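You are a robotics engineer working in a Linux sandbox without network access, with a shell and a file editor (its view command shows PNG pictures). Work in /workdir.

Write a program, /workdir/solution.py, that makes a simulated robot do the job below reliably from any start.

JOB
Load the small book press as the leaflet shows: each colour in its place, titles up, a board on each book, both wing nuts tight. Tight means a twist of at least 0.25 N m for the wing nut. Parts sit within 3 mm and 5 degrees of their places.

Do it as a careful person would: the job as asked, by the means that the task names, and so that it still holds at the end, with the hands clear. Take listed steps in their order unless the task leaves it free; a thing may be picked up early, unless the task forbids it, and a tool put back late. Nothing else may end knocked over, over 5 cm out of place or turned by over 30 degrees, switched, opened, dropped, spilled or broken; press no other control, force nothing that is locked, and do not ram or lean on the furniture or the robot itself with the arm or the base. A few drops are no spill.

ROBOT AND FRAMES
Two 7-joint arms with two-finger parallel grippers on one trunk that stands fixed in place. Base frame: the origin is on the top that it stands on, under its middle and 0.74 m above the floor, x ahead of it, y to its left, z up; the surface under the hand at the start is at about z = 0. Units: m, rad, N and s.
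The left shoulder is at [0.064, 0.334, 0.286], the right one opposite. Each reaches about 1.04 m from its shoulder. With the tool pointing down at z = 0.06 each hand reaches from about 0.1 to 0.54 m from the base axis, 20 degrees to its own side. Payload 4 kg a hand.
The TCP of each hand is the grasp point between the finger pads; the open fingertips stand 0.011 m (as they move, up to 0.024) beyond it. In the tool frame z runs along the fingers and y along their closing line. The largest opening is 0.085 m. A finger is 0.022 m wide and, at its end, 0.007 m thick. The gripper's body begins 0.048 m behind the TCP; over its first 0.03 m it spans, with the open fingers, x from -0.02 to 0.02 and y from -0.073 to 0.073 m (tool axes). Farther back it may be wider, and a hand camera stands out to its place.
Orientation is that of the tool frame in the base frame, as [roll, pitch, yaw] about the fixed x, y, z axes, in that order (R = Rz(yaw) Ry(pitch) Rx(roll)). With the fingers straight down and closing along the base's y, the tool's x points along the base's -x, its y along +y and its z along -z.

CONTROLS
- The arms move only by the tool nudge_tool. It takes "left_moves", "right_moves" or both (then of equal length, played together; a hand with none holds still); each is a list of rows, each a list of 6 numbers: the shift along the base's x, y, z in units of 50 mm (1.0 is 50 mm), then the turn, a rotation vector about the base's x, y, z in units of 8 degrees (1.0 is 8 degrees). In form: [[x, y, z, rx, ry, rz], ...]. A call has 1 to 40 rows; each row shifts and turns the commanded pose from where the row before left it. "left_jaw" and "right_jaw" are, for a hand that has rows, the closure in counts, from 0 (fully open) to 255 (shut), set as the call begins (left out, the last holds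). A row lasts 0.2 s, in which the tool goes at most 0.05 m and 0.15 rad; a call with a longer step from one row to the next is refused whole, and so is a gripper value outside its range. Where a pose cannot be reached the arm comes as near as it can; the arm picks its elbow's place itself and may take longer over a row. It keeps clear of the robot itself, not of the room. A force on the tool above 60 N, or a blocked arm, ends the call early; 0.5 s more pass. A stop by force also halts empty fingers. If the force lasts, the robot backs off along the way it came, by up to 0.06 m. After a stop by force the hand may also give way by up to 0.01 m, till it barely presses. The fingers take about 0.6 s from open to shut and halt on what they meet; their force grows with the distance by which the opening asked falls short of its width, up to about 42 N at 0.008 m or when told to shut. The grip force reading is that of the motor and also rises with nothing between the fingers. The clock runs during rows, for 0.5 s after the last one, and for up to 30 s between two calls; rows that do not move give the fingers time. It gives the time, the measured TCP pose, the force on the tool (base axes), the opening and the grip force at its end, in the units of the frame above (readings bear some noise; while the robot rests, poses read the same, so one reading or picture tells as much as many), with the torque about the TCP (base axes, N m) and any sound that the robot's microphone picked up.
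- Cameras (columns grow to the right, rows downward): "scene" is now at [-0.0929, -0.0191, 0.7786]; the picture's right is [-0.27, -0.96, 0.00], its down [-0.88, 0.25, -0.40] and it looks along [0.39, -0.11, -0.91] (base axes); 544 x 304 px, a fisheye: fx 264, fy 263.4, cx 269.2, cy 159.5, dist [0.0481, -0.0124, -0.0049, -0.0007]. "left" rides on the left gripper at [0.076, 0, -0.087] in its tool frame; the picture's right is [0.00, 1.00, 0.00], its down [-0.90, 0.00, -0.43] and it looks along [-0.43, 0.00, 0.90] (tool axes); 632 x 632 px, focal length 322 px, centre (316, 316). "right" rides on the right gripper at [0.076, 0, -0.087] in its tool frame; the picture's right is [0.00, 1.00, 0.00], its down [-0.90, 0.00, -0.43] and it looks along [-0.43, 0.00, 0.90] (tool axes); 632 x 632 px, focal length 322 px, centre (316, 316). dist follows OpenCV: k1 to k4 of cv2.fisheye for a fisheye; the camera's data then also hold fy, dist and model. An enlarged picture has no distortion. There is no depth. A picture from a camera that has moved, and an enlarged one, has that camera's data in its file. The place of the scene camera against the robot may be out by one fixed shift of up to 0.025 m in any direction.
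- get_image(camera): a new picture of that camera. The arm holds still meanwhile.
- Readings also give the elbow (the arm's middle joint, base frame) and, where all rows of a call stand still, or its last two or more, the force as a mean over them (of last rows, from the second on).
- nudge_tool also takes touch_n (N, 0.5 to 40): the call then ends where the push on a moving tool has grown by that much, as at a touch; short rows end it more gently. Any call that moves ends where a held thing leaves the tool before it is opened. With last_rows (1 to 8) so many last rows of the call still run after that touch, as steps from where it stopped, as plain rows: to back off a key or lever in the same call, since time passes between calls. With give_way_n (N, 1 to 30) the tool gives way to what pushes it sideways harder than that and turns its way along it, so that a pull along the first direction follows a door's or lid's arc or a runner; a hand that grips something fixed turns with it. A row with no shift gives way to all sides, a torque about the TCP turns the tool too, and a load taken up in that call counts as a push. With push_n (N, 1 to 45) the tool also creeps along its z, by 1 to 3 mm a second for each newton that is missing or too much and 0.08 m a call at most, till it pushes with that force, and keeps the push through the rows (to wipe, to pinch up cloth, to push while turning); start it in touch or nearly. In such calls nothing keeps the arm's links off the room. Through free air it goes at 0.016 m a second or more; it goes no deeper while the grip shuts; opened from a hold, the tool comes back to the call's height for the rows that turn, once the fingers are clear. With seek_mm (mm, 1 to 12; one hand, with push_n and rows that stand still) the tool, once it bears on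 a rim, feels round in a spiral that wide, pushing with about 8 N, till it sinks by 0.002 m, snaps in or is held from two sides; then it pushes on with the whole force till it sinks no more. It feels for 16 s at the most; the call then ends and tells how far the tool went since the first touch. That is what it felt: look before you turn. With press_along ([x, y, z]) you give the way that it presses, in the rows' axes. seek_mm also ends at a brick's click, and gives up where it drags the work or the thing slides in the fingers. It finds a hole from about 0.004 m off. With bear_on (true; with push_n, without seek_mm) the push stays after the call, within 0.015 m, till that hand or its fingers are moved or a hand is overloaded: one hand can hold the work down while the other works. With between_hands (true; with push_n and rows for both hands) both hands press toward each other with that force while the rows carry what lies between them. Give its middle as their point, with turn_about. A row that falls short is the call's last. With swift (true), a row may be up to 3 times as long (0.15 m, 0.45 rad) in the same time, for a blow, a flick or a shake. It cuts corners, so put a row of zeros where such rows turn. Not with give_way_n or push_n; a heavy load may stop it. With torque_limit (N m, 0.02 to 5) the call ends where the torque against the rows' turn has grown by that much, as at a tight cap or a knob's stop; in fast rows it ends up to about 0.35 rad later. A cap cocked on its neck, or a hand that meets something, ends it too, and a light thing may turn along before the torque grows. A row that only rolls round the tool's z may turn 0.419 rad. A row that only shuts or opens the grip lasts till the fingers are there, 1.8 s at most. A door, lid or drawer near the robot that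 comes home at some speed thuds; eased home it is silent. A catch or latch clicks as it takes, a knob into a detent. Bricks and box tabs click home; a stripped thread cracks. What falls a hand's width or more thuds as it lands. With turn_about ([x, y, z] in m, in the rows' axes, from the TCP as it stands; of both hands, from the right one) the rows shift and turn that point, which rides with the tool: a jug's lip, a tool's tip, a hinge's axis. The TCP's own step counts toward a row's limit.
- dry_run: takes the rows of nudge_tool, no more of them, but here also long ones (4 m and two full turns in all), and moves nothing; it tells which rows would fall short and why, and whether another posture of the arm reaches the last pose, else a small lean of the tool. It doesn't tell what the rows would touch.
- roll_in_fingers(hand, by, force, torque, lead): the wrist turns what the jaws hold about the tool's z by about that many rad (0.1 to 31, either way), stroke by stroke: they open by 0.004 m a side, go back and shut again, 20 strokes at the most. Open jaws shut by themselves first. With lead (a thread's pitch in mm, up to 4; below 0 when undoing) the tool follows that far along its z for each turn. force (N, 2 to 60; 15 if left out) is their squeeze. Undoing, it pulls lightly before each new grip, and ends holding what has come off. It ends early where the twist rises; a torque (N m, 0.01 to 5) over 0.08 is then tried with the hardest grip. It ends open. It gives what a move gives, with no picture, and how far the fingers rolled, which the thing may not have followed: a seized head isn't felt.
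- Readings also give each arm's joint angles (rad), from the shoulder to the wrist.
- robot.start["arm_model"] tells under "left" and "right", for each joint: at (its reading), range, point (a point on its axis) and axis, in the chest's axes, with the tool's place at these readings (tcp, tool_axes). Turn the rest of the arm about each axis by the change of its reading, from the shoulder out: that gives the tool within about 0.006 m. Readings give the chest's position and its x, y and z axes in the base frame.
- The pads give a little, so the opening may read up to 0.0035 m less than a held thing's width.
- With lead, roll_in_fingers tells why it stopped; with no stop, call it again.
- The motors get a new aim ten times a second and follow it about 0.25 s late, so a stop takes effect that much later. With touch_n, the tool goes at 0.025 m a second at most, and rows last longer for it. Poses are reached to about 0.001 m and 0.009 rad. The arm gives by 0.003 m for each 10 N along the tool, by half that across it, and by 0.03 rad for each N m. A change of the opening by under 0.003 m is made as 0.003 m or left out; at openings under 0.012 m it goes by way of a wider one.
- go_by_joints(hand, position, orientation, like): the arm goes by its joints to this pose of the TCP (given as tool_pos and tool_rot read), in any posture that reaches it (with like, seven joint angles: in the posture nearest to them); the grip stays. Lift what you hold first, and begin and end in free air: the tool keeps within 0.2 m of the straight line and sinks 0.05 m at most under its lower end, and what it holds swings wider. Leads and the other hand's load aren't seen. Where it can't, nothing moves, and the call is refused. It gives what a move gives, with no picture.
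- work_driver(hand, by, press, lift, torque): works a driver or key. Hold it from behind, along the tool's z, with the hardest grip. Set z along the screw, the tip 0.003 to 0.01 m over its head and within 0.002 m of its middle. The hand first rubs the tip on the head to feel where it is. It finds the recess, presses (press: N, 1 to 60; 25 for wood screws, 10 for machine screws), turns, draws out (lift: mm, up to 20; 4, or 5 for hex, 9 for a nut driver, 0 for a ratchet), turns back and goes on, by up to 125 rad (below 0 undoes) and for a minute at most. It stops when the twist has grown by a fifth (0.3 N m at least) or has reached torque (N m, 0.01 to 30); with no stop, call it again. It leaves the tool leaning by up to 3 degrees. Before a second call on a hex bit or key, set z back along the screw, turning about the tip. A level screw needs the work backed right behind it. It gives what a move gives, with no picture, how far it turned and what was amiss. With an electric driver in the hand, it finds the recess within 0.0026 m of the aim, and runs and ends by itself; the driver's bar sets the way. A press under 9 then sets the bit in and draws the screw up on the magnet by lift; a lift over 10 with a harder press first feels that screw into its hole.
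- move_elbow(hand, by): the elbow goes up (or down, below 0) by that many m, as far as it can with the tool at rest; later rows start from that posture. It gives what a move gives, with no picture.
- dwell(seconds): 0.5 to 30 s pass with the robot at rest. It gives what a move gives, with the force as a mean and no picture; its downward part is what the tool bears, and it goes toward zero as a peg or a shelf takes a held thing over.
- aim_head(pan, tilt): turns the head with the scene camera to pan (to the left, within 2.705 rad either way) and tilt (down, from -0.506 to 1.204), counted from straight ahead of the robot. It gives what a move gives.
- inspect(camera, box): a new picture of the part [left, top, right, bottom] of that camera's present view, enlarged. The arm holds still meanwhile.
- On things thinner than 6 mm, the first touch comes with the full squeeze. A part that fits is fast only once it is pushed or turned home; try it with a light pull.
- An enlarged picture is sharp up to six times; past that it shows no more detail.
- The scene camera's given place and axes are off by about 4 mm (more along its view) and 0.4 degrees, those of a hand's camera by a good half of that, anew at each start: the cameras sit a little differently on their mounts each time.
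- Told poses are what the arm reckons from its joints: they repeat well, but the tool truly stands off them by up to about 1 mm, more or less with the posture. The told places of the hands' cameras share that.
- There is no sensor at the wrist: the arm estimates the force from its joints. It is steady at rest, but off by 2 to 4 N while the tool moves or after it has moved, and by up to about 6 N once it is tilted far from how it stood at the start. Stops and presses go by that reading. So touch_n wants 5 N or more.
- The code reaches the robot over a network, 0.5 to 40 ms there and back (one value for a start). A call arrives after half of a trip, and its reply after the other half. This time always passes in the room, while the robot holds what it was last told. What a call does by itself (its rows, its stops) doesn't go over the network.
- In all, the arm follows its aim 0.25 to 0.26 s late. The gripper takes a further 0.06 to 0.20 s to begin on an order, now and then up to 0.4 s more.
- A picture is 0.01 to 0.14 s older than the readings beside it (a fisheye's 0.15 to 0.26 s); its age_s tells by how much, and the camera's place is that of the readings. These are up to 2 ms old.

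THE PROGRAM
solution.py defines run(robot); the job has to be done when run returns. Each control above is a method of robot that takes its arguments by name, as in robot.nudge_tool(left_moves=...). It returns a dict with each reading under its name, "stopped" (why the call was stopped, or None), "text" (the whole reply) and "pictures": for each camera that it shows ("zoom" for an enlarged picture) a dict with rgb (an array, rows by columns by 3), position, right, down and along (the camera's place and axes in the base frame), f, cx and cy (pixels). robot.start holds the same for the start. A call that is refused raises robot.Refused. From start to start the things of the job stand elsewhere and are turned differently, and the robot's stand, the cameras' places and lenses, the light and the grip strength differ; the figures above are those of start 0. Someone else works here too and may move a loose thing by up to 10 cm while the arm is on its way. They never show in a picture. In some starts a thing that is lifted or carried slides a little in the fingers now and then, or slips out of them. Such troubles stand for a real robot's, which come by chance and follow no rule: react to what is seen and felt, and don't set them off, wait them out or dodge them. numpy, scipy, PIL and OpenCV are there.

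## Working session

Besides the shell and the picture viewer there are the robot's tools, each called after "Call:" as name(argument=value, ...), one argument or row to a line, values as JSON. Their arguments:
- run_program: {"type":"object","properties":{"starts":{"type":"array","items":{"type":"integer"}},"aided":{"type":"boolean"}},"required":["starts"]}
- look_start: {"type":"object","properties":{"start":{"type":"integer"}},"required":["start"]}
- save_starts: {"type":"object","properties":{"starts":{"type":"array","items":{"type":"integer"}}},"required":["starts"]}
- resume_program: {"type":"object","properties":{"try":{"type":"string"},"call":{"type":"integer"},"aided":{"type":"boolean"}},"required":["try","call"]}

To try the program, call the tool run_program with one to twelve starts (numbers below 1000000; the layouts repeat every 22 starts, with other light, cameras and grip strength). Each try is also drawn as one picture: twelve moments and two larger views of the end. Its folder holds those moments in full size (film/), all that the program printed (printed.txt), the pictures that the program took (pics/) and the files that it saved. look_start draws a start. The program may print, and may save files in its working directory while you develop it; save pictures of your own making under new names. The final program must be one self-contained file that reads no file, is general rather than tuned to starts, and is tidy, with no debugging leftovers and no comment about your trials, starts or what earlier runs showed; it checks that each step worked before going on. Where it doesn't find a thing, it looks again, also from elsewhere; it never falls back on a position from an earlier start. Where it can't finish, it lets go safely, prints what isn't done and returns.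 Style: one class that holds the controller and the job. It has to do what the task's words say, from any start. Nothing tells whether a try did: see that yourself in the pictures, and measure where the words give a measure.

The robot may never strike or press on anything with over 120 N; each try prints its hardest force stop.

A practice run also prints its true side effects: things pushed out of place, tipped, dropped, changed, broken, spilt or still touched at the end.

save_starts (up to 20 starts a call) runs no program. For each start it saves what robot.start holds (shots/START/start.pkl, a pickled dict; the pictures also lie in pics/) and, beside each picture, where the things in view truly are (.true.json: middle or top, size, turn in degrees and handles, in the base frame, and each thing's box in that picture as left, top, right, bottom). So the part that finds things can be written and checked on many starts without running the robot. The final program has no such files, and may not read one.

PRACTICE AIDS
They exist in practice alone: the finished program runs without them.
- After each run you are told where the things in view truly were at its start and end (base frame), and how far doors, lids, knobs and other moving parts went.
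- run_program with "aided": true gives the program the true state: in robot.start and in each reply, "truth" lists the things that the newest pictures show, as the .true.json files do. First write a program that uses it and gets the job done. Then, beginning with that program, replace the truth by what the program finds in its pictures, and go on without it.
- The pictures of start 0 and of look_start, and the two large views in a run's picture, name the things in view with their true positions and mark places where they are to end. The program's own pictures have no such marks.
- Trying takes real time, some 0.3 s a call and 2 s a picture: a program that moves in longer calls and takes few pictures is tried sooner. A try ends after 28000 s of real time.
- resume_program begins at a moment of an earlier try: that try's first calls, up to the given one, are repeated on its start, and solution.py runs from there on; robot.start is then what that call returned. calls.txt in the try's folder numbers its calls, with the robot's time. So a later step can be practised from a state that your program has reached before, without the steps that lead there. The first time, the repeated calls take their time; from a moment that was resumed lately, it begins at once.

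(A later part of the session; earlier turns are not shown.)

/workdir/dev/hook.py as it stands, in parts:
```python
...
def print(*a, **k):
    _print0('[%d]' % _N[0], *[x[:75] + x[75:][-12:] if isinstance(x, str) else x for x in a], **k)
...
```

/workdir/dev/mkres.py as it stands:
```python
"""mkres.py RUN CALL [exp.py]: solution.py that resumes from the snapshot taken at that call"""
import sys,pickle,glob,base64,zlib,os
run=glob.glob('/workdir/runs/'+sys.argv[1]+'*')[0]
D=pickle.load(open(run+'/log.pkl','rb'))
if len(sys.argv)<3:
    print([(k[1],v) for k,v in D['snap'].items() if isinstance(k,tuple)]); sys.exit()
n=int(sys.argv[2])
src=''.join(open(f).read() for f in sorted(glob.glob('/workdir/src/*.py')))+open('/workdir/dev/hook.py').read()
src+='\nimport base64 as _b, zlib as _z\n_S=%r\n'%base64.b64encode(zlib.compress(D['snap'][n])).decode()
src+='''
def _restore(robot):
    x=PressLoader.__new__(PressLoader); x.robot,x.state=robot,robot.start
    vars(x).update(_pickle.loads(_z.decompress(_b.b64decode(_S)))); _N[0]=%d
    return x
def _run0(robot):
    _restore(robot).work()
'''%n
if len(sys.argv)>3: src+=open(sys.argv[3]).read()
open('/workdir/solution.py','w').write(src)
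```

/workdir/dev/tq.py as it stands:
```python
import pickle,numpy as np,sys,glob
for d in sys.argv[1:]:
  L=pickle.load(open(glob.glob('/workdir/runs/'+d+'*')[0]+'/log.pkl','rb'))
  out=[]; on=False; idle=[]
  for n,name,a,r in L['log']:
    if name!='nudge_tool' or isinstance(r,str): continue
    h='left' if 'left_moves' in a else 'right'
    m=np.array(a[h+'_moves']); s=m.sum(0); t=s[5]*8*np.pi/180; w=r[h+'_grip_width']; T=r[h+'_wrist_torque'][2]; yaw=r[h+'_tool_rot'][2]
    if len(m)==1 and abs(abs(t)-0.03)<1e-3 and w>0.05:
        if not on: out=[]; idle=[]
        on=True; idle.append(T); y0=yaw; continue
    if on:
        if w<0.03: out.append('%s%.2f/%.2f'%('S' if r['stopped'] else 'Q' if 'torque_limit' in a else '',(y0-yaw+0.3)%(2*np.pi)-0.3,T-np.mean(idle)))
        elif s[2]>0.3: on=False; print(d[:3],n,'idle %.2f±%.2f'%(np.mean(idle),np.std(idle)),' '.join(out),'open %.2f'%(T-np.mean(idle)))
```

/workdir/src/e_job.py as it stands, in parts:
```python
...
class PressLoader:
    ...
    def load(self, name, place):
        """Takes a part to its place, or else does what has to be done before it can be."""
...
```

Call:
run_program(
  starts=[108,109,110,111,112,113,114,115,116,117,118,119],
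)

```text
start 108: the program ran to its end; ended at 1617 s after 902 calls; force stops 0; side effects: none; picture: runs/067_start108/film.png
truly, at the start (base frame, m): small book press middle [0.299, -0.121, 0.066], turned -155.0 degrees; miniature book middle [0.37, 0.17, 0.011], turned -88.0 degrees; pressing board middle [0.266, -0.303, 0.009], turned -95.0 degrees; miniature book middle [0.272, 0.252, 0.011], turned -93.0 degrees; pressing board middle [0.262, -0.385, 0.009], turned -92.0 degrees; miniature book middle [0.272, 0.088, 0.011], turned -89.0 degrees; pressing board middle [0.257, -0.467, 0.009], turned -90.0 degrees; miniature book middle [0.37, 0.088, 0.011], turned -88.0 degrees; pressing board middle [0.364, -0.308, 0.009], turned -95.0 degrees; miniature book middle [0.272, 0.17, 0.011], turned -93.0 degrees; pressing board middle [0.359, -0.39, 0.009], turned -92.0 degrees; miniature book middle [0.37, 0.252, 0.011], turned -89.0 degrees; pressing board middle [0.355, -0.472, 0.009], turned -90.0 degrees; press beam middle [0.442, -0.394, 0.013], turned -93.0 degrees; steel collar middle [0.45, 0.195, 0.009], turned -90.0 degrees; steel collar middle [0.45, 0.145, 0.009], turned -90.0 degrees
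truly, at the end (base frame, m): small book press middle [0.299, -0.121, 0.066], turned -155.0 degrees; miniature book middle [0.337, -0.103, 0.029], turned -155.0 degrees; pressing board middle [0.26, -0.138, 0.086], turned 25.0 degrees; pressing board middle [0.261, -0.139, 0.04], turned 25.0 degrees; miniature book middle [0.338, -0.102, 0.052], turned -155.0 degrees; pressing board middle [0.337, -0.104, 0.04], turned 25.0 degrees; miniature book middle [0.262, -0.139, 0.052], turned -155.0 degrees; pressing board middle [0.261, -0.139, 0.063], turned 26.0 degrees; miniature book middle [0.337, -0.103, 0.075], turned -155.0 degrees; pressing board middle [0.336, -0.103, 0.086], turned 24.0 degrees; miniature book middle [0.26, -0.138, 0.075], turned -155.0 degrees; pressing board middle [0.337, -0.103, 0.063], turned 25.0 degrees; press beam middle [0.299, -0.12, 0.1], turned 25.0 degrees; steel collar middle [0.206, -0.164, 0.113], turned -114.0 degrees; steel collar middle [0.391, -0.078, 0.113], turned -125.0 degrees; wing nut middle [0.392, -0.078, 0.129], turned 92.0 degrees
[43] survey 4s 17 least merit 0.76
[329] Setback: the beam does not go over the post.
[347] hunt beam [ 0.442 -0.393] 2s [([0.442, -0.394, 0.005], 0, 0.98)]
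[720] Setback: a board under the beam is out of its place.
[902] The press is loaded and both wing nuts are tight.
gre -1.3,-0.7/0.1/1.00 | col 0.2,1.5/0.0/0.78 | g3.0@112 | g2.8@114 | g1.0@167 | g0.6@166 | T0.86 | g-0.4@124 | T0.56 | boa 4.0,2.9/0.1/0.94 | boa 4.7,2.7/0.4/0.79 | boa 0.2,-0.3/0.2/1.00 | g-0.5@101 | g4.4@135 | boa 7.6,5.7/0.8/1.00 | boa 0.5,-0.2/0.2/1.00 | boa 0.4,0.3/0.3/1.00 | boa 0.4,-0.3/0.3/1.00 | g2.0@96 | g2.1@133 | g0.6@87 | g-0.4@48 | T0.66 | g-0.3@160 | T0.57 | boa 0.4,-0.3/0.4/1.00 | boa 0.8,-0.6/0.3/1.00 least confirms []
calls 902 cpu 43

start 109: the program ran to its end; ended at 1130 s after 624 calls; force stops 0; side effects: none; picture: runs/067_start109/film.png
truly, at the start (base frame, m): small book press middle [0.313, -0.1, 0.066], turned -162.0 degrees; miniature book middle [0.357, 0.157, 0.011], turned -85.0 degrees; pressing board middle [0.272, -0.328, 0.009], turned -92.0 degrees; miniature book middle [0.254, 0.233, 0.011], turned -90.0 degrees; pressing board middle [0.272, -0.41, 0.009], turned -89.0 degrees; miniature book middle [0.264, 0.069, 0.011], turned -86.0 degrees; pressing board middle [0.272, -0.492, 0.009], turned -87.0 degrees; miniature book middle [0.362, 0.075, 0.011], turned -85.0 degrees; pressing board middle [0.37, -0.328, 0.009], turned -92.0 degrees; miniature book middle [0.259, 0.151, 0.011], turned -90.0 degrees; pressing board middle [0.37, -0.41, 0.009], turned -89.0 degrees; miniature book middle [0.352, 0.239, 0.011], turned -86.0 degrees; pressing board middle [0.37, -0.492, 0.009], turned -87.0 degrees; press beam middle [0.453, -0.41, 0.013], turned -90.0 degrees; steel collar middle [0.435, 0.187, 0.009], turned -87.0 degrees; steel collar middle [0.438, 0.137, 0.009], turned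 -87.0 degrees
truly, at the end (base frame, m): small book press middle [0.313, -0.1, 0.066], turned -162.0 degrees; miniature book middle [0.353, -0.088, 0.029], turned -162.0 degrees; pressing board middle [0.273, -0.113, 0.04], turned 19.0 degrees; pressing board middle [0.273, -0.112, 0.086], turned 18.0 degrees; miniature book middle [0.354, -0.087, 0.052], turned -162.0 degrees; pressing board middle [0.354, -0.086, 0.086], turned 18.0 degrees; miniature book middle [0.274, -0.113, 0.052], turned -162.0 degrees; pressing board middle [0.353, -0.086, 0.063], turned 18.0 degrees; miniature book middle [0.354, -0.087, 0.075], turned -162.0 degrees; pressing board middle [0.353, -0.087, 0.04], turned 18.0 degrees; miniature book middle [0.273, -0.113, 0.075], turned -162.0 degrees; pressing board middle [0.274, -0.112, 0.063], turned 19.0 degrees; press beam middle [0.314, -0.1, 0.1], turned 18.0 degrees; steel collar middle [0.217, -0.132, 0.113], turned -128.0 degrees; steel collar middle [0.411, -0.069, 0.113], turned -98.0 degrees; wing nut middle [0.41, -0.068, 0.129], turned 83.0 degrees
[43] survey 4s 17 least merit 0.82
[624] The press is loaded and both wing nuts are tight.
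g3.3@108 | g2.8@105 | g0.6@86 | g-0.2@165 | T0.60 | g-0.3@169 | T0.81 | boa -1.6,-0.4/0.4/1.00 | boa -0.3,-0.0/0.5/1.00 least confirms []
calls 624 cpu 41

start 110: the program ran to its end; ended at 1212 s after 666 calls; force stops 0; side effects: none; picture: runs/067_start110/film.png
truly, at the start (base frame, m): small book press middle [0.363, -0.128, 0.066], turned -91.0 degrees; miniature book middle [0.37, 0.17, 0.011], turned -88.0 degrees; pressing board middle [0.272, -0.328, 0.009], turned -92.0 degrees; miniature book middle [0.272, 0.252, 0.011], turned -93.0 degrees; pressing board middle [0.272, -0.41, 0.009], turned -89.0 degrees; miniature book middle [0.272, 0.088, 0.011], turned -89.0 degrees; pressing board middle [0.272, -0.492, 0.009], turned -87.0 degrees; miniature book middle [0.37, 0.088, 0.011], turned -88.0 degrees; pressing board middle [0.37, -0.328, 0.009], turned -92.0 degrees; miniature book middle [0.272, 0.17, 0.011], turned -93.0 degrees; pressing board middle [0.37, -0.41, 0.009], turned -89.0 degrees; miniature book middle [0.37, 0.252, 0.011], turned -89.0 degrees; pressing board middle [0.37, -0.492, 0.009], turned -87.0 degrees; press beam middle [0.453, -0.41, 0.013], turned -90.0 degrees; steel collar middle [0.45, 0.195, 0.009], turned -90.0 degrees; steel collar middle [0.45, 0.145, 0.009], turned -90.0 degrees
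truly, at the end (base frame, m): small book press middle [0.363, -0.128, 0.066], turned -91.0 degrees; miniature book middle [0.364, -0.086, 0.029], turned -91.0 degrees; pressing board middle [0.362, -0.17, 0.04], turned -91.0 degrees; miniature book middle [0.362, -0.17, 0.029], turned -91.0 degrees; pressing board middle [0.364, -0.171, 0.086], turned -91.0 degrees; miniature book middle [0.365, -0.086, 0.052], turned -91.0 degrees; pressing board middle [0.365, -0.086, 0.063], turned -91.0 degrees; miniature book middle [0.363, -0.17, 0.052], turned -92.0 degrees; pressing board middle [0.363, -0.17, 0.063], turned -91.0 degrees; miniature book middle [0.365, -0.086, 0.075], turned -91.0 degrees; pressing board middle [0.365, -0.085, 0.086], turned -91.0 degrees; miniature book middle [0.363, -0.171, 0.075], turned -91.0 degrees; pressing board middle [0.365, -0.085, 0.04], turned -91.0 degrees; press beam middle [0.364, -0.128, 0.1], turned 89.0 degrees; steel collar middle [0.361, -0.23, 0.113], turned -121.0 degrees; wing nut middle [0.365, -0.026, 0.129], turned 78.0 degrees
[42] survey 4s 17 least merit 0.82
[218] Setback: the left hand did not get to its aim (stopped in row 7 (left hand)asured one).
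[230] hunt purple [0.291 0.171] 12s [([0.337, 0.166, 0.005], 1, 0.88)]
[666] The press is loaded and both wing nuts are tight.
g3.2@85 | g2.6@86 | g0.5@84 | g-0.8@15 | T0.74 | g-0.3@0 | T0.62 | boa -0.5,1.1/0.4/1.00 | boa 0.7,1.8/0.3/0.83 least confirms []
calls 666 cpu 46

start 111: the program ran to its end; ended at 1282 s after 700 calls; force stops 0; side effects: none; picture: runs/067_start111/film.png
truly, at the start (base frame, m): small book press middle [0.328, -0.129, 0.066], turned -129.0 degrees; miniature book middle [0.37, 0.17, 0.011], turned -88.0 degrees; pressing board middle [0.272, -0.328, 0.009], turned -92.0 degrees; miniature book middle [0.272, 0.252, 0.011], turned -93.0 degrees; pressing board middle [0.272, -0.41, 0.009], turned -89.0 degrees; miniature book middle [0.272, 0.088, 0.011], turned -89.0 degrees; pressing board middle [0.272, -0.492, 0.009], turned -87.0 degrees; miniature book middle [0.37, 0.088, 0.011], turned -88.0 degrees; pressing board middle [0.37, -0.328, 0.009], turned -92.0 degrees; miniature book middle [0.272, 0.17, 0.011], turned -93.0 degrees; pressing board middle [0.37, -0.41, 0.009], turned -89.0 degrees; miniature book middle [0.37, 0.252, 0.011], turned -89.0 degrees; pressing board middle [0.37, -0.492, 0.009], turned -87.0 degrees; press beam middle [0.453, -0.41, 0.013], turned -90.0 degrees; steel collar middle [0.45, 0.195, 0.009], turned -90.0 degrees; steel collar middle [0.45, 0.145, 0.009], turned -90.0 degrees
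truly, at the end (base frame, m): small book press middle [0.328, -0.129, 0.066], turned -129.0 degrees; miniature book middle [0.355, -0.096, 0.029], turned -129.0 degrees; pressing board middle [0.302, -0.162, 0.04], turned -129.0 degrees; miniature book middle [0.303, -0.162, 0.029], turned -129.0 degrees; pressing board middle [0.355, -0.097, 0.086], turned -129.0 degrees; miniature book middle [0.356, -0.096, 0.052], turned -129.0 degrees; pressing board middle [0.303, -0.162, 0.086], turned -129.0 degrees; miniature book middle [0.302, -0.162, 0.052], turned -129.0 degrees; pressing board middle [0.355, -0.097, 0.063], turned -129.0 degrees; miniature book middle [0.355, -0.095, 0.075], turned -129.0 degrees; pressing board middle [0.356, -0.097, 0.04], turned -129.0 degrees; miniature book middle [0.302, -0.161, 0.075], turned -129.0 degrees; pressing board middle [0.303, -0.162, 0.063], turned -129.0 degrees; press beam middle [0.328, -0.129, 0.1], turned 51.0 degrees; steel collar middle [0.264, -0.208, 0.113], turned -139.0 degrees; wing nut middle [0.393, -0.05, 0.13], turned -172.0 degrees
[42] survey 3s 17 least merit 0.82
[134] Setback: the left hand did not get to its aim (stopped in row 7 (left hand)asured one).
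[154] hunt green [0.291 0.089] 12s []
[182] survey 3s 12 least merit 0.82
[192] hunt green [0.271 0.106] 12s [([0.298, 0.111, 0.011], 11, 0.76)]
[700] The press is loaded and both wing nuts are tight.
boa 1.8,0.2/0.2/1.00 | boa 0.5,-0.1/0.1/0.76 | boa -0.5,1.2/0.1/1.00 | g3.3@139 | g2.8@142 | g0.7@115 | g-0.2@25 | T0.64 | g-0.1@15 | T0.83 | boa -0.3,0.4/0.3/1.00 | boa -1.2,1.2/0.1/1.00 least confirms []
calls 700 cpu 64

start 112: the program ran to its end; ended at 1394 s after 755 calls; force stops 0; side effects: none; picture: runs/067_start112/film.png
truly, at the start (base frame, m): small book press middle [0.334, -0.116, 0.066], turned 149.0 degrees; miniature book middle [0.365, 0.163, 0.011], turned -88.0 degrees; pressing board middle [0.271, -0.335, 0.009], turned -92.0 degrees; miniature book middle [0.267, 0.246, 0.011], turned -93.0 degrees; pressing board middle [0.27, -0.417, 0.009], turned -89.0 degrees; miniature book middle [0.266, 0.082, 0.011], turned -89.0 degrees; pressing board middle [0.27, -0.499, 0.009], turned -87.0 degrees; miniature book middle [0.364, 0.081, 0.011], turned -88.0 degrees; pressing board middle [0.369, -0.336, 0.009], turned -92.0 degrees; miniature book middle [0.267, 0.164, 0.011], turned -93.0 degrees; pressing board middle [0.368, -0.418, 0.009], turned -89.0 degrees; miniature book middle [0.365, 0.245, 0.011], turned -89.0 degrees; pressing board middle [0.368, -0.5, 0.009], turned -87.0 degrees; press beam middle [0.451, -0.418, 0.013], turned -90.0 degrees; steel collar middle [0.445, 0.188, 0.009], turned -90.0 degrees; steel collar middle [0.444, 0.138, 0.009], turned -90.0 degrees
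truly, at the end (base frame, m): small book press middle [0.334, -0.116, 0.066], turned 149.0 degrees; miniature book middle [0.37, -0.137, 0.029], turned 148.0 degrees; pressing board middle [0.299, -0.094, 0.04], turned -31.0 degrees; miniature book middle [0.298, -0.094, 0.029], turned 149.0 degrees; pressing board middle [0.37, -0.138, 0.086], turned -32.0 degrees; miniature book middle [0.37, -0.138, 0.052], turned 148.0 degrees; pressing board middle [0.298, -0.094, 0.063], turned -31.0 degrees; miniature book middle [0.299, -0.093, 0.052], turned 149.0 degrees; pressing board middle [0.371, -0.137, 0.04], turned -32.0 degrees; miniature book middle [0.37, -0.138, 0.075], turned 149.0 degrees; pressing board middle [0.37, -0.138, 0.063], turned -31.0 degrees; miniature book middle [0.299, -0.094, 0.075], turned 148.0 degrees; pressing board middle [0.299, -0.094, 0.086], turned -31.0 degrees; press beam middle [0.335, -0.116, 0.1], turned -31.0 degrees; steel collar middle [0.247, -0.063, 0.113], turned -122.0 degrees; wing nut middle [0.422, -0.169, 0.13], turned -168.0 degrees
[45] survey 4s 17 least merit 0.80
[150] Setback: the right hand did not get to its aim (stopped in row 5 (right hanasured one).
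[162] hunt board [ 0.38  -0.119] 7s [([0.384, -0.115, 0.036], 0, 0.98)]
[283] Setback: the board is not where it was seen.
[295] hunt board [ 0.387 -0.499] 7s [([0.357, -0.45, 0.004], 0, 1.0)]
[755] The press is loaded and both wing nuts are tight.
boa -1.1,-1.6/0.3/1.00 | boa -0.8,-1.6/0.4/0.90 | boa 0.3,-1.9/0.0/1.00 | boa 0.3,-2.1/0.1/0.93 | bla -1.1,-1.0/0.2/0.96 | g3.3@148 | g2.8@147 | g0.7@133 | g-0.1@28 | T0.77 | g-0.1@19 | T0.61 | boa -0.2,-0.3/0.3/1.00 | boa 0.2,-0.8/0.2/0.76 least confirms []
calls 755 cpu 50

start 113: the program ran to its end; ended at 1223 s after 681 calls; force stops 0; side effects: none; picture: runs/067_start113/film.png
truly, at the start (base frame, m): small book press middle [0.352, 0.204, 0.066], turned -38.0 degrees; miniature book middle [0.37, 0.47, 0.011], turned -88.0 degrees; pressing board middle [0.259, -0.026, 0.009], turned -91.0 degrees; miniature book middle [0.272, 0.552, 0.011], turned -93.0 degrees; pressing board middle [0.261, -0.107, 0.009], turned -88.0 degrees; miniature book middle [0.272, 0.388, 0.011], turned -89.0 degrees; pressing board middle [0.262, -0.189, 0.009], turned -86.0 degrees; miniature book middle [0.37, 0.388, 0.011], turned -88.0 degrees; pressing board middle [0.357, -0.024, 0.009], turned -91.0 degrees; miniature book middle [0.272, 0.47, 0.011], turned -93.0 degrees; pressing board middle [0.358, -0.106, 0.009], turned -88.0 degrees; miniature book middle [0.37, 0.552, 0.011], turned -89.0 degrees; pressing board middle [0.36, -0.188, 0.009], turned -86.0 degrees; press beam middle [0.441, -0.104, 0.013], turned -89.0 degrees; steel collar middle [0.45, 0.495, 0.009], turned -90.0 degrees; steel collar middle [0.45, 0.445, 0.009], turned -90.0 degrees
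truly, at the end (base frame, m): small book press middle [0.352, 0.204, 0.066], turned -38.0 degrees; miniature book middle [0.319, 0.23, 0.029], turned -38.0 degrees; pressing board middle [0.386, 0.179, 0.063], turned -38.0 degrees; miniature book middle [0.385, 0.178, 0.029], turned -38.0 degrees; pressing board middle [0.385, 0.18, 0.086], turned -37.0 degrees; miniature book middle [0.319, 0.23, 0.052], turned -37.0 degrees; pressing board middle [0.319, 0.229, 0.086], turned -38.0 degrees; miniature book middle [0.384, 0.179, 0.052], turned -38.0 degrees; pressing board middle [0.385, 0.179, 0.04], turned -37.0 degrees; miniature book middle [0.319, 0.229, 0.075], turned -38.0 degrees; pressing board middle [0.318, 0.23, 0.04], turned -37.0 degrees; miniature book middle [0.385, 0.179, 0.075], turned -37.0 degrees; pressing board middle [0.319, 0.23, 0.063], turned -38.0 degrees; press beam middle [0.353, 0.205, 0.1], turned -37.0 degrees; steel collar middle [0.433, 0.142, 0.113], turned -151.0 degrees; steel collar middle [0.271, 0.266, 0.113], turned -128.0 degrees
[41] survey 4s 17 least merit 0.82
[51] Setback: the left hand did not get to its aim (stopped in row 5 (left hand)asured one).
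[63] hunt red [0.351 0.47 ] 13s [([0.315, 0.464, 0.016], 18, 0.89)]
[681] The press is loaded and both wing nuts are tight.
boa -0.8,1.0/0.4/1.00 | g3.3@144 | g2.8@144 | g0.7@122 | g0.1@25 | T0.84 | g-0.4@174 | T1.35 | boa 1.1,0.3/0.3/1.00 | boa -0.9,1.2/0.3/1.00 least confirms []
calls 681 cpu 38

start 114: the program ran to its end; ended at 1179 s after 648 calls; force stops 0; side effects: none; picture: runs/067_start114/film.png
truly, at the start (base frame, m): small book press middle [0.306, -0.188, 0.066], turned -23.0 degrees; miniature book middle [0.36, 0.108, 0.011], turned -91.0 degrees; pressing board middle [0.254, -0.37, 0.009], turned -100.0 degrees; miniature book middle [0.267, 0.195, 0.011], turned -96.0 degrees; pressing board middle [0.242, -0.451, 0.009], turned -97.0 degrees; miniature book middle [0.258, 0.031, 0.011], turned -92.0 degrees; pressing board middle [0.231, -0.532, 0.009], turned -95.0 degrees; miniature book middle [0.356, 0.026, 0.011], turned -91.0 degrees; pressing board middle [0.351, -0.384, 0.009], turned -100.0 degrees; miniature book middle [0.262, 0.113, 0.011], turned -96.0 degrees; pressing board middle [0.339, -0.465, 0.009], turned -97.0 degrees; miniature book middle [0.364, 0.19, 0.011], turned -92.0 degrees; pressing board middle [0.328, -0.546, 0.009], turned -95.0 degrees; press beam middle [0.422, -0.477, 0.013], turned -98.0 degrees; steel collar middle [0.442, 0.129, 0.009], turned -93.0 degrees; steel collar middle [0.439, 0.079, 0.009], turned -93.0 degrees
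truly, at the end (base frame, m): small book press middle [0.305, -0.188, 0.066], turned -23.0 degrees; miniature book middle [0.267, -0.172, 0.029], turned -23.0 degrees; pressing board middle [0.266, -0.173, 0.063], turned -23.0 degrees; miniature book middle [0.345, -0.204, 0.029], turned -23.0 degrees; pressing board middle [0.345, -0.204, 0.086], turned -23.0 degrees; miniature book middle [0.267, -0.172, 0.052], turned -23.0 degrees; pressing board middle [0.267, -0.172, 0.086], turned -23.0 degrees; miniature book middle [0.344, -0.205, 0.052], turned -23.0 degrees; pressing board middle [0.267, -0.172, 0.04], turned -23.0 degrees; miniature book middle [0.266, -0.172, 0.075], turned -23.0 degrees; pressing board middle [0.344, -0.205, 0.063], turned -23.0 degrees; miniature book middle [0.345, -0.205, 0.075], turned -23.0 degrees; pressing board middle [0.344, -0.204, 0.04], turned -22.0 degrees; press beam middle [0.305, -0.187, 0.1], turned -23.0 degrees; steel collar middle [0.211, -0.149, 0.113], turned -154.0 degrees; steel collar middle [0.399, -0.228, 0.113], turned -116.0 degrees
[42] survey 4s 17 least merit 0.80
[648] The press is loaded and both wing nuts are tight.
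boa 0.5,-1.4/0.2/1.00 | boa 1.1,-1.3/0.0/1.00 | boa 0.3,-1.4/0.1/0.82 | g2.8@70 | g2.7@159 | g1.0@5 | g0.2@75 | T0.57 | g-0.2@152 | T0.65 | boa 0.2,-1.1/0.2/1.00 | boa 0.3,0.2/0.4/1.00 least confirms []
calls 648 cpu 41

start 115: the program ran to its end; ended at 1541 s after 846 calls; force stops 0; side effects: none; picture: runs/067_start115/film.png
truly, at the start (base frame, m): small book press middle [0.357, -0.135, 0.066], turned 176.0 degrees; miniature book middle [0.37, 0.12, 0.011], turned -88.0 degrees; pressing board middle [0.269, -0.375, 0.009], turned -92.0 degrees; miniature book middle [0.272, 0.202, 0.011], turned -93.0 degrees; pressing board middle [0.269, -0.457, 0.009], turned -89.0 degrees; miniature book middle [0.272, 0.038, 0.011], turned -89.0 degrees; pressing board middle [0.268, -0.539, 0.009], turned -87.0 degrees; miniature book middle [0.37, 0.038, 0.011], turned -88.0 degrees; pressing board middle [0.367, -0.375, 0.009], turned -92.0 degrees; miniature book middle [0.272, 0.12, 0.011], turned -93.0 degrees; pressing board middle [0.367, -0.457, 0.009], turned -89.0 degrees; miniature book middle [0.37, 0.202, 0.011], turned -89.0 degrees; pressing board middle [0.366, -0.539, 0.009], turned -87.0 degrees; press beam middle [0.45, -0.458, 0.013], turned -90.0 degrees; steel collar middle [0.45, 0.145, 0.009], turned -90.0 degrees; steel collar middle [0.45, 0.095, 0.009], turned -90.0 degrees
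truly, at the end (base frame, m): small book press middle [0.357, -0.135, 0.066], turned 176.0 degrees; miniature book middle [0.399, -0.139, 0.029], turned 176.0 degrees; pressing board middle [0.4, -0.138, 0.063], turned -4.0 degrees; pressing board middle [0.316, -0.133, 0.04], turned -4.0 degrees; miniature book middle [0.4, -0.139, 0.052], turned 176.0 degrees; pressing board middle [0.315, -0.131, 0.086], turned -4.0 degrees; miniature book middle [0.316, -0.133, 0.052], turned 176.0 degrees; pressing board middle [0.315, -0.131, 0.063], turned -4.0 degrees; miniature book middle [0.4, -0.139, 0.075], turned 176.0 degrees; pressing board middle [0.399, -0.138, 0.04], turned -4.0 degrees; miniature book middle [0.316, -0.133, 0.075], turned 176.0 degrees; pressing board middle [0.399, -0.137, 0.086], turned -4.0 degrees; press beam middle [0.358, -0.135, 0.1], turned -4.0 degrees; steel collar middle [0.256, -0.129, 0.113], turned -124.0 degrees; wing nut middle [0.459, -0.143, 0.129], turned 14.0 degrees; wing nut middle [0.256, -0.128, 0.13], turned -48.0 degrees
[42] survey 4s 17 least merit 0.67
[642] Setback: a board under the beam is out of its place.
[846] The press is loaded and both wing nuts are tight.
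boa 0.4,-1.4/0.2/1.00 | bea 0.0,-1.3/0.2/1.00 | g3.4@90 | g2.5@90 | g0.7@42 | g0.2@52 | T0.58 | g-0.2@86 | T0.49 | boa -0.3,-0.9/0.1/0.99 | boa 0.6,-3.1/0.4/1.00 | g-0.6@10 | g-0.1@123 | boa -0.5,-1.1/0.2/1.00 | boa 0.1,-0.9/0.5/0.96 | boa -0.3,-0.3/0.2/1.00 | boa 0.2,-1.0/0.5/0.95 | g1.9@8 | g2.3@121 | g0.8@23 | g-0.2@160 | T0.66 | g-0.5@56 | T0.52 | boa -0.3,-1.4/0.2/1.00 | boa 0.3,-1.6/0.6/1.00 least confirms []
calls 846 cpu 43

start 116: the program ran to its end; ended at 1233 s after 642 calls; force stops 0; side effects: none; picture: runs/067_start116/film.png
truly, at the start (base frame, m): small book press middle [0.363, -0.11, 0.066], turned 59.0 degrees; miniature book middle [0.37, 0.17, 0.011], turned -88.0 degrees; pressing board middle [0.255, -0.332, 0.009], turned -88.0 degrees; miniature book middle [0.272, 0.252, 0.011], turned -93.0 degrees; pressing board middle [0.262, -0.414, 0.009], turned -85.0 degrees; miniature book middle [0.272, 0.088, 0.011], turned -89.0 degrees; pressing board middle [0.268, -0.495, 0.009], turned -83.0 degrees; miniature book middle [0.37, 0.088, 0.011], turned -88.0 degrees; pressing board middle [0.353, -0.324, 0.009], turned -88.0 degrees; miniature book middle [0.272, 0.17, 0.011], turned -93.0 degrees; pressing board middle [0.359, -0.406, 0.009], turned -85.0 degrees; miniature book middle [0.37, 0.252, 0.011], turned -89.0 degrees; pressing board middle [0.366, -0.488, 0.009], turned -83.0 degrees; press beam middle [0.442, -0.4, 0.013], turned -86.0 degrees; steel collar middle [0.45, 0.195, 0.009], turned -90.0 degrees; steel collar middle [0.45, 0.145, 0.009], turned -90.0 degrees
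truly, at the end (base frame, m): small book press middle [0.363, -0.11, 0.066], turned 59.0 degrees; miniature book middle [0.342, -0.146, 0.029], turned 59.0 degrees; pressing board middle [0.343, -0.147, 0.063], turned -121.0 degrees; miniature book middle [0.384, -0.075, 0.029], turned 59.0 degrees; pressing board middle [0.386, -0.075, 0.086], turned -121.0 degrees; miniature book middle [0.342, -0.147, 0.052], turned 59.0 degrees; pressing board middle [0.343, -0.146, 0.086], turned -121.0 degrees; miniature book middle [0.384, -0.075, 0.052], turned 59.0 degrees; pressing board middle [0.385, -0.075, 0.063], turned -120.0 degrees; miniature book middle [0.342, -0.147, 0.075], turned 60.0 degrees; pressing board middle [0.343, -0.147, 0.04], turned -121.0 degrees; miniature book middle [0.385, -0.074, 0.075], turned 59.0 degrees; pressing board middle [0.385, -0.075, 0.04], turned -121.0 degrees; press beam middle [0.364, -0.11, 0.1], turned 59.0 degrees; steel collar middle [0.415, -0.023, 0.113], turned -91.0 degrees; steel collar middle [0.311, -0.199, 0.113], turned -91.0 degrees
[43] survey 3s 17 least merit 0.71
[642] The press is loaded and both wing nuts are tight.
boa 0.6,-1.3/0.3/1.00 | pur -1.6,-0.1/0.2/1.00 | boa 1.2,-0.6/0.2/0.97 | boa -0.4,-1.3/0.1/1.00 | g3.3@154 | g2.6@153 | g0.6@136 | g-0.1@95 | T0.68 | g-0.2@27 | T0.76 | boa -0.3,-1.0/0.2/1.00 | boa -0.3,-1.8/0.2/1.00 least confirms [(0.73, 'boa', 281)]
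calls 642 cpu 46

start 117: the program ran to its end; ended at 1134 s after 630 calls; force stops 0; side effects: none; picture: runs/067_start117/film.png
truly, at the start (base frame, m): small book press middle [0.377, -0.128, 0.066], turned -83.0 degrees; miniature book middle [0.381, 0.148, 0.011], turned 92.0 degrees; pressing board middle [0.272, -0.328, 0.009], turned -92.0 degrees; miniature book middle [0.26, 0.232, 0.011], turned -91.0 degrees; pressing board middle [0.272, -0.41, 0.009], turned -89.0 degrees; miniature book middle [0.266, 0.068, 0.011], turned -87.0 degrees; pressing board middle [0.272, -0.492, 0.009], turned -87.0 degrees; miniature book middle [0.364, 0.072, 0.011], turned -86.0 degrees; pressing board middle [0.37, -0.328, 0.009], turned -92.0 degrees; miniature book middle [0.263, 0.15, 0.011], turned -91.0 degrees; pressing board middle [0.37, -0.41, 0.009], turned -89.0 degrees; miniature book middle [0.357, 0.236, 0.011], turned -87.0 degrees; pressing board middle [0.37, -0.492, 0.009], turned -87.0 degrees; press beam middle [0.453, -0.41, 0.013], turned -90.0 degrees; steel collar middle [0.44, 0.182, 0.009], turned -88.0 degrees; steel collar middle [0.442, 0.132, 0.009], turned -88.0 degrees
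truly, at the end (base frame, m): small book press middle [0.377, -0.128, 0.066], turned -83.0 degrees; miniature book middle [0.372, -0.087, 0.029], turned -83.0 degrees; pressing board middle [0.383, -0.17, 0.04], turned -83.0 degrees; miniature book middle [0.384, -0.169, 0.029], turned -83.0 degrees; pressing board middle [0.373, -0.087, 0.086], turned -83.0 degrees; miniature book middle [0.373, -0.086, 0.052], turned -83.0 degrees; pressing board middle [0.384, -0.169, 0.086], turned -83.0 degrees; miniature book middle [0.383, -0.17, 0.052], turned -82.0 degrees; pressing board middle [0.373, -0.087, 0.063], turned -83.0 degrees; miniature book middle [0.372, -0.087, 0.075], turned -83.0 degrees; pressing board middle [0.373, -0.086, 0.04], turned -82.0 degrees; miniature book middle [0.383, -0.17, 0.075], turned -82.0 degrees; pressing board middle [0.384, -0.17, 0.063], turned -83.0 degrees; press beam middle [0.378, -0.129, 0.1], turned 97.0 degrees; steel collar middle [0.391, -0.23, 0.113], turned -104.0 degrees; wing nut middle [0.364, -0.027, 0.13], turned 142.0 degrees
[43] survey 4s 17 least merit 0.82
[630] The press is loaded and both wing nuts are tight.
g3.3@103 | g2.7@99 | g0.7@79 | g-0.1@15 | T0.60 | g-0.2@145 | T0.62 | boa 0.3,1.1/0.2/1.00 | boa -0.4,1.4/0.1/1.00 least confirms []
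calls 630 cpu 29

start 118: the program ran to its end; ended at 1253 s after 722 calls; force stops 0; side effects: none; picture: runs/067_start118/film.png
truly, at the start (base frame, m): small book press middle [0.364, -0.134, 0.066], turned -92.0 degrees; miniature book middle [0.37, 0.17, 0.011], turned -88.0 degrees; pressing board middle [0.272, -0.328, 0.009], turned -92.0 degrees; miniature book middle [0.272, 0.252, 0.011], turned -93.0 degrees; pressing board middle [0.272, -0.41, 0.009], turned -89.0 degrees; miniature book middle [0.272, 0.088, 0.011], turned -89.0 degrees; pressing board middle [0.272, -0.492, 0.009], turned -87.0 degrees; miniature book middle [0.37, 0.088, 0.011], turned -88.0 degrees; pressing board middle [0.37, -0.328, 0.009], turned -92.0 degrees; miniature book middle [0.272, 0.17, 0.011], turned -93.0 degrees; pressing board middle [0.37, -0.41, 0.009], turned -89.0 degrees; miniature book middle [0.37, 0.252, 0.011], turned -89.0 degrees; pressing board middle [0.37, -0.492, 0.009], turned -87.0 degrees; press beam middle [0.453, -0.41, 0.013], turned -90.0 degrees; steel collar middle [0.45, 0.195, 0.009], turned -90.0 degrees; steel collar middle [0.45, 0.145, 0.009], turned -90.0 degrees
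truly, at the end (base frame, m): small book press middle [0.364, -0.134, 0.066], turned -92.0 degrees; miniature book middle [0.365, -0.091, 0.029], turned -92.0 degrees; pressing board middle [0.366, -0.092, 0.063], turned -92.0 degrees; miniature book middle [0.363, -0.176, 0.029], turned -92.0 degrees; pressing board middle [0.364, -0.177, 0.086], turned -92.0 degrees; miniature book middle [0.366, -0.091, 0.052], turned -92.0 degrees; pressing board middle [0.366, -0.092, 0.086], turned -92.0 degrees; miniature book middle [0.363, -0.176, 0.052], turned -92.0 degrees; pressing board middle [0.366, -0.093, 0.04], turned -92.0 degrees; miniature book middle [0.365, -0.091, 0.075], turned -92.0 degrees; pressing board middle [0.363, -0.177, 0.04], turned -91.0 degrees; miniature book middle [0.362, -0.176, 0.075], turned -92.0 degrees; pressing board middle [0.363, -0.176, 0.063], turned -92.0 degrees; press beam middle [0.364, -0.134, 0.1], turned 88.0 degrees; steel collar middle [0.36, -0.236, 0.113], turned -122.0 degrees; steel collar middle [0.367, -0.032, 0.113], turned -122.0 degrees
[43] survey 3s 17 least merit 0.82
[265] Setback: the board is not where it was seen.
[277] hunt board [ 0.291 -0.409] 7s [([0.367, -0.393, 0.003], 0, 1.0)]
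[722] The press is loaded and both wing nuts are tight.
boa 0.9,0.9/0.2/1.00 | g3.3@87 | g2.5@93 | g0.7@63 | g0.2@58 | T0.54 | g0.0@118 | T0.44 | g-0.5@142 | T0.81 | g-0.6@61 | T0.53 | boa 0.2,1.1/0.1/1.00 | boa 0.3,1.3/0.0/1.00 least confirms []
calls 722 cpu 34

start 119: the program ran to its end; ended at 1248 s after 670 calls; force stops 0; side effects: none; picture: runs/067_start119/film.png
truly, at the start (base frame, m): small book press middle [0.304, -0.16, 0.066], turned 117.0 degrees; miniature book middle [0.37, 0.12, 0.011], turned -88.0 degrees; pressing board middle [0.258, -0.376, 0.009], turned -89.0 degrees; miniature book middle [0.272, 0.202, 0.011], turned -93.0 degrees; pressing board middle [0.262, -0.458, 0.009], turned -86.0 degrees; miniature book middle [0.272, 0.038, 0.011], turned -89.0 degrees; pressing board middle [0.266, -0.54, 0.009], turned -84.0 degrees; miniature book middle [0.37, 0.038, 0.011], turned -88.0 degrees; pressing board middle [0.356, -0.371, 0.009], turned -89.0 degrees; miniature book middle [0.272, 0.12, 0.011], turned -93.0 degrees; pressing board middle [0.36, -0.453, 0.009], turned -86.0 degrees; miniature book middle [0.37, 0.202, 0.011], turned -89.0 degrees; pressing board middle [0.364, -0.535, 0.009], turned -84.0 degrees; press beam middle [0.443, -0.449, 0.013], turned -87.0 degrees; steel collar middle [0.45, 0.145, 0.009], turned -90.0 degrees; steel collar middle [0.45, 0.095, 0.009], turned -90.0 degrees
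truly, at the end (base frame, m): small book press middle [0.304, -0.16, 0.066], turned 117.0 degrees; miniature book middle [0.324, -0.198, 0.029], turned 118.0 degrees; pressing board middle [0.286, -0.123, 0.04], turned -63.0 degrees; miniature book middle [0.284, -0.123, 0.029], turned 117.0 degrees; pressing board middle [0.285, -0.124, 0.063], turned -62.0 degrees; miniature book middle [0.324, -0.198, 0.052], turned 117.0 degrees; pressing board middle [0.324, -0.198, 0.086], turned -63.0 degrees; miniature book middle [0.285, -0.123, 0.052], turned 117.0 degrees; pressing board middle [0.324, -0.199, 0.04], turned -63.0 degrees; miniature book middle [0.324, -0.198, 0.075], turned 117.0 degrees; pressing board middle [0.324, -0.198, 0.063], turned -63.0 degrees; miniature book middle [0.285, -0.123, 0.075], turned 118.0 degrees; pressing board middle [0.285, -0.123, 0.086], turned -63.0 degrees; press beam middle [0.304, -0.16, 0.1], turned 117.0 degrees; steel collar middle [0.351, -0.251, 0.113], turned -122.0 degrees; steel collar middle [0.257, -0.069, 0.113], turned -123.0 degrees
[42] survey 4s 17 least merit 0.68
[200] Setback: the board is not where it was seen.
[212] hunt board [ 0.382 -0.534] 7s [([0.358, -0.484, 0.003], 0, 0.88)]
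[670] The press is loaded and both wing nuts are tight.
boa -0.6,-1.5/0.5/1.00 | boa -0.5,-1.2/0.6/0.90 | g3.3@121 | g2.7@117 | g0.6@106 | g0.0@36 | T0.61 | g0.0@3 | T0.76 | boa -0.3,-0.4/0.3/0.99 | boa -0.5,-0.5/0.1/0.66 | boa -0.6,0.1/0.1/0.88 least confirms []
calls 670 cpu 45
```

```bash
cd /workdir && for s in 108 115; do python3 dev/mkres.py 067_start$s | grep -o "([0-9]*, 'close')"; done; python3 dev/tq.py 067_start108 067_start115; python3 - <<'E'
import pickle,numpy as np
np.set_printoptions(precision=1,suppress=True,linewidth=200)
L=pickle.load(open('runs/067_start108/log.pkl','rb'))
for n,name,a,r in L['log']:
    if 296<n<332 or 348<n<372:
        if name!='nudge_tool': print(n,name,end='; '); continue
        h='left' if 'left_moves' in a else 'right'
        print('\n',n,h[0],np.array(r[h+'_tool_pos'])*1e3,np.degrees(r[h+'_tool_rot']),'w%.1f'%(1e3*r[h+'_grip_width']),r[h+'_contact_force'],(r['stopped'] or '')[:12],end=' ')
E
```

```text
(577, 'close')
(800, 'close')
(493, 'close')
(724, 'close')
067 682 idle -0.20±0.09 -0.00/0.27 -0.00/0.28 S0.60/-0.08 0.63/0.86 0.64/0.86 open -0.27
067 710 idle -0.27±0.09 0.00/-0.08 -0.00/-0.02 S0.32/-0.15 0.37/0.24 0.40/0.43 0.42/0.63 0.45/0.57 0.48/0.41 0.51/0.58 0.52/0.55 open -0.20
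067 873 idle -0.29±0.09 0.00/0.11 0.00/0.10 S1.38/-0.21 1.41/0.72 1.42/0.60 open 0.05
067 896 idle -0.24±0.06 0.00/-0.17 0.00/-0.11 S1.12/-0.17 1.16/0.33 1.19/0.43 1.22/0.55 1.25/0.42 1.28/0.31 1.31/0.59 1.31/0.56 open -0.05
067 613 idle 0.19±0.02 0.00/-0.05 0.00/-0.06 Q1.17/0.05 4.31/0.05 4.31/0.05 S5.11/-0.11 5.15/0.36 5.18/0.70 5.18/0.45 open -0.11
067 638 idle 0.12±0.01 0.00/-0.07 0.00/-0.04 S1.55/-0.07 1.59/0.57 1.62/0.57 1.65/0.40 1.68/0.53 1.71/0.44 1.73/0.60 1.74/0.39 open -0.10
067 817 idle 0.07±0.04 0.00/0.04 0.00/0.04 S0.54/-0.04 0.58/0.55 0.61/0.50 0.63/0.67 0.64/0.66 open -0.01
067 840 idle 0.13±0.03 0.00/-0.07 0.00/-0.04 S0.66/0.02 0.71/0.44 0.74/0.40 0.77/0.41 0.80/0.57 0.83/0.45 0.86/0.58 0.86/0.46 open -0.22
297 inspect; 
 298 r [ 442.  -393.8  101.8] [-179.9    0.2  -93.2] w43.9 [-1.4, -1.4, 0.1]  
 299 r [ 441.7 -394.    31.5] [179.9  -0.3 -92.6] w43.9 [-2.4, -0.9, 0.0]  300 inspect; 
 301 r [ 441.7 -394.1   31.5] [179.9  -0.3 -92.6] w34.0 [-1.9, -0.3, -0.1]  
 302 r [ 312.2 -152.7  188.8] [-180.    -0.6   25.2] w34.0 [-1.8, -0.7, -2.0]  
 303 r [ 313.  -153.1  189.1] [179.6  -0.3  25.1] w34.0 [-1.7, -1.9, -2.6]  
 304 r [ 313.  -153.4  171.7] [180.   -0.5  25.2] w34.0 [-0.8, -1.3, -3.1]  305 get_image; 306 inspect; 
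 307 r [ 294.1 -123.7  167.4] [179.9  -0.5  24.7] w34.0 [0.1, -1.4, -2.4]  
 308 r [ 294.6 -123.7  159.3] [179.9  -0.3  24.7] w34.0 [0.6, -1.0, 1.5] stopped in r 
 309 r [ 309.5 -155.6  189.9] [179.8  -0.1  24.6] w34.0 [-0.6, -0.7, -0.7]  
 310 r [ 309.5 -155.2  189.8] [-179.9   -0.3   25. ] w34.0 [-0.9, -0.3, -0.7]  
 311 r [ 309.7 -156.   171.3] [-179.9   -0.3   25. ] w34.0 [-1.4, -0.8, -1.5]  312 get_image; 313 inspect; 
 314 r [ 294.5 -124.3  167.5] [179.8  -0.7  25. ] w34.0 [-0.4, -2.7, -3.0]  
 315 r [ 294.6 -124.3  161.6] [179.8  -0.7  24.9] w34.0 [-2.0, -1.0, -3.1]  
 316 r [ 294.7 -123.8  162.5] [-180.    -0.5   24.6] w34.0 [-0.9, -1.3, -1.7]  
 317 r [ 294.6 -123.8  162.6] [-180.    -0.5   24.6] w34.0 [-0.8, -1.4, -1.8]  
 318 r [ 294.6 -123.8  162.2] [180.   -0.5  25.1] w34.0 [-1.5, -1.3, -2.4]  
 319 r [ 294.5 -124.9  161.5] [180.   -0.5  25.1] w34.0 [-2.1, -0.2, -2.2]  
 320 r [ 293.8 -123.3  159.3] [179.7  -0.6  24.7] w34.0 [-0.8, -2.4, 2.7] stopped in r 
 321 r [ 309.  -156.7  189.8] [-179.9   -0.9   24.7] w34.0 [-1.7, 0.8, -0.6]  
 322 r [ 309.5 -155.1  190.3] [179.7  -0.6  24.7] w34.0 [-0.3, 0.1, -0.4]  
 323 r [ 308.5 -155.3  171.2] [-179.9   -0.8   25.2] w34.0 [-1.5, -1.3, -1.5]  324 get_image; 325 inspect; 
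 326 r [ 294.1 -123.5  166.7] [-179.9   -0.8   24.8] w34.0 [-0.6, -1.5, 0.0]  
 327 r [ 294.3 -123.5  162.4] [-180.    -0.8   24.8] w34.0 [-1.2, -0.8, -0.7]  
 328 r [ 294.3 -123.5  162.1] [180.   -0.8  24.4] w34.0 [-1.1, -1.4, -0.4]  
 329 r [ 294.4 -123.7  159.2] [179.7  -0.9  24.3] w34.0 [-2.1, -0.6, -0.3] stopped in r 
 330 r [ 441.7 -394.1  189.9] [179.9  -0.5 -92.4] w34.0 [-0.1, 0.3, -0.9]  
 331 r [ 442.  -393.9  190.4] [179.9  -0.5 -92.8] w34.0 [-1.0, -0.2, -1.4]  349 inspect; 
 350 r [ 313.2 -107.7  190.3] [179.8  -0.2  41.9] w84.8 [-1.7, -2.2, -0.3]  351 inspect; 
 352 r [ 279.9 -114.6  190.7] [179.9  -0.2 165.1] w84.8 [-0.8, -2.3, -0.8]  353 inspect; 
 354 r [ 349.7 -452.8  250.6] [-180.     0.4   -0.2] w84.8 [0.5, -0.5, -0.7]  355 go_by_joints; 
 356 r [ 406.9 -130.   190.2] [179.9  -0.1 151. ] w84.8 [-1.1, -1.2, -1.6]  357 inspect; 
 358 r [ 334.5 -158.6  189.7] [179.7   0.3 153. ] w84.8 [-1.6, -0.6, -2.3]  359 inspect; 360 dry_run; 
 361 r [ 442.9 -392.5  191. ] [-179.2    0.1  -92. ] w44.9 [-1.9, -0.3, -1.5]  
 362 r [ 441.1 -393.9  190.8] [-179.7    0.1  -91.9] w44.9 [-2.5, -1.1, -0.6]  
 363 r [ 441.2 -394.   102.4] [-179.8    0.1  -92.4] w44.9 [-1.4, -1.8, 0.3]  364 inspect; 
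 365 r [ 442.4 -394.   102.4] [179.7   0.1 -92.4] w44.9 [-0.8, 0.1, 1.0]  
 366 r [ 441.8 -393.9   32.4] [-179.9   -0.4  -92.4] w44.9 [-0.8, -1.8, 0.2]  367 inspect; 
 368 r [ 441.8 -394.    32.5] [-179.9   -0.4  -92.4] w34.0 [-2.4, -1.7, -1.4]  
 369 r [ 312.6 -153.   190.5] [-180.    -0.5   24.7] w34.0 [-1.7, -1.4, -2.8]  
 370 r [ 312.6 -153.   190.1] [-180.    -0.5   24.7] w34.0 [-1.9, -1.5, -2.9]  
 371 r [ 313.2 -153.5  171.9] [-180.    -0.5   24.7] w34.0 [-1.4, -2.2, -1.3]  
```

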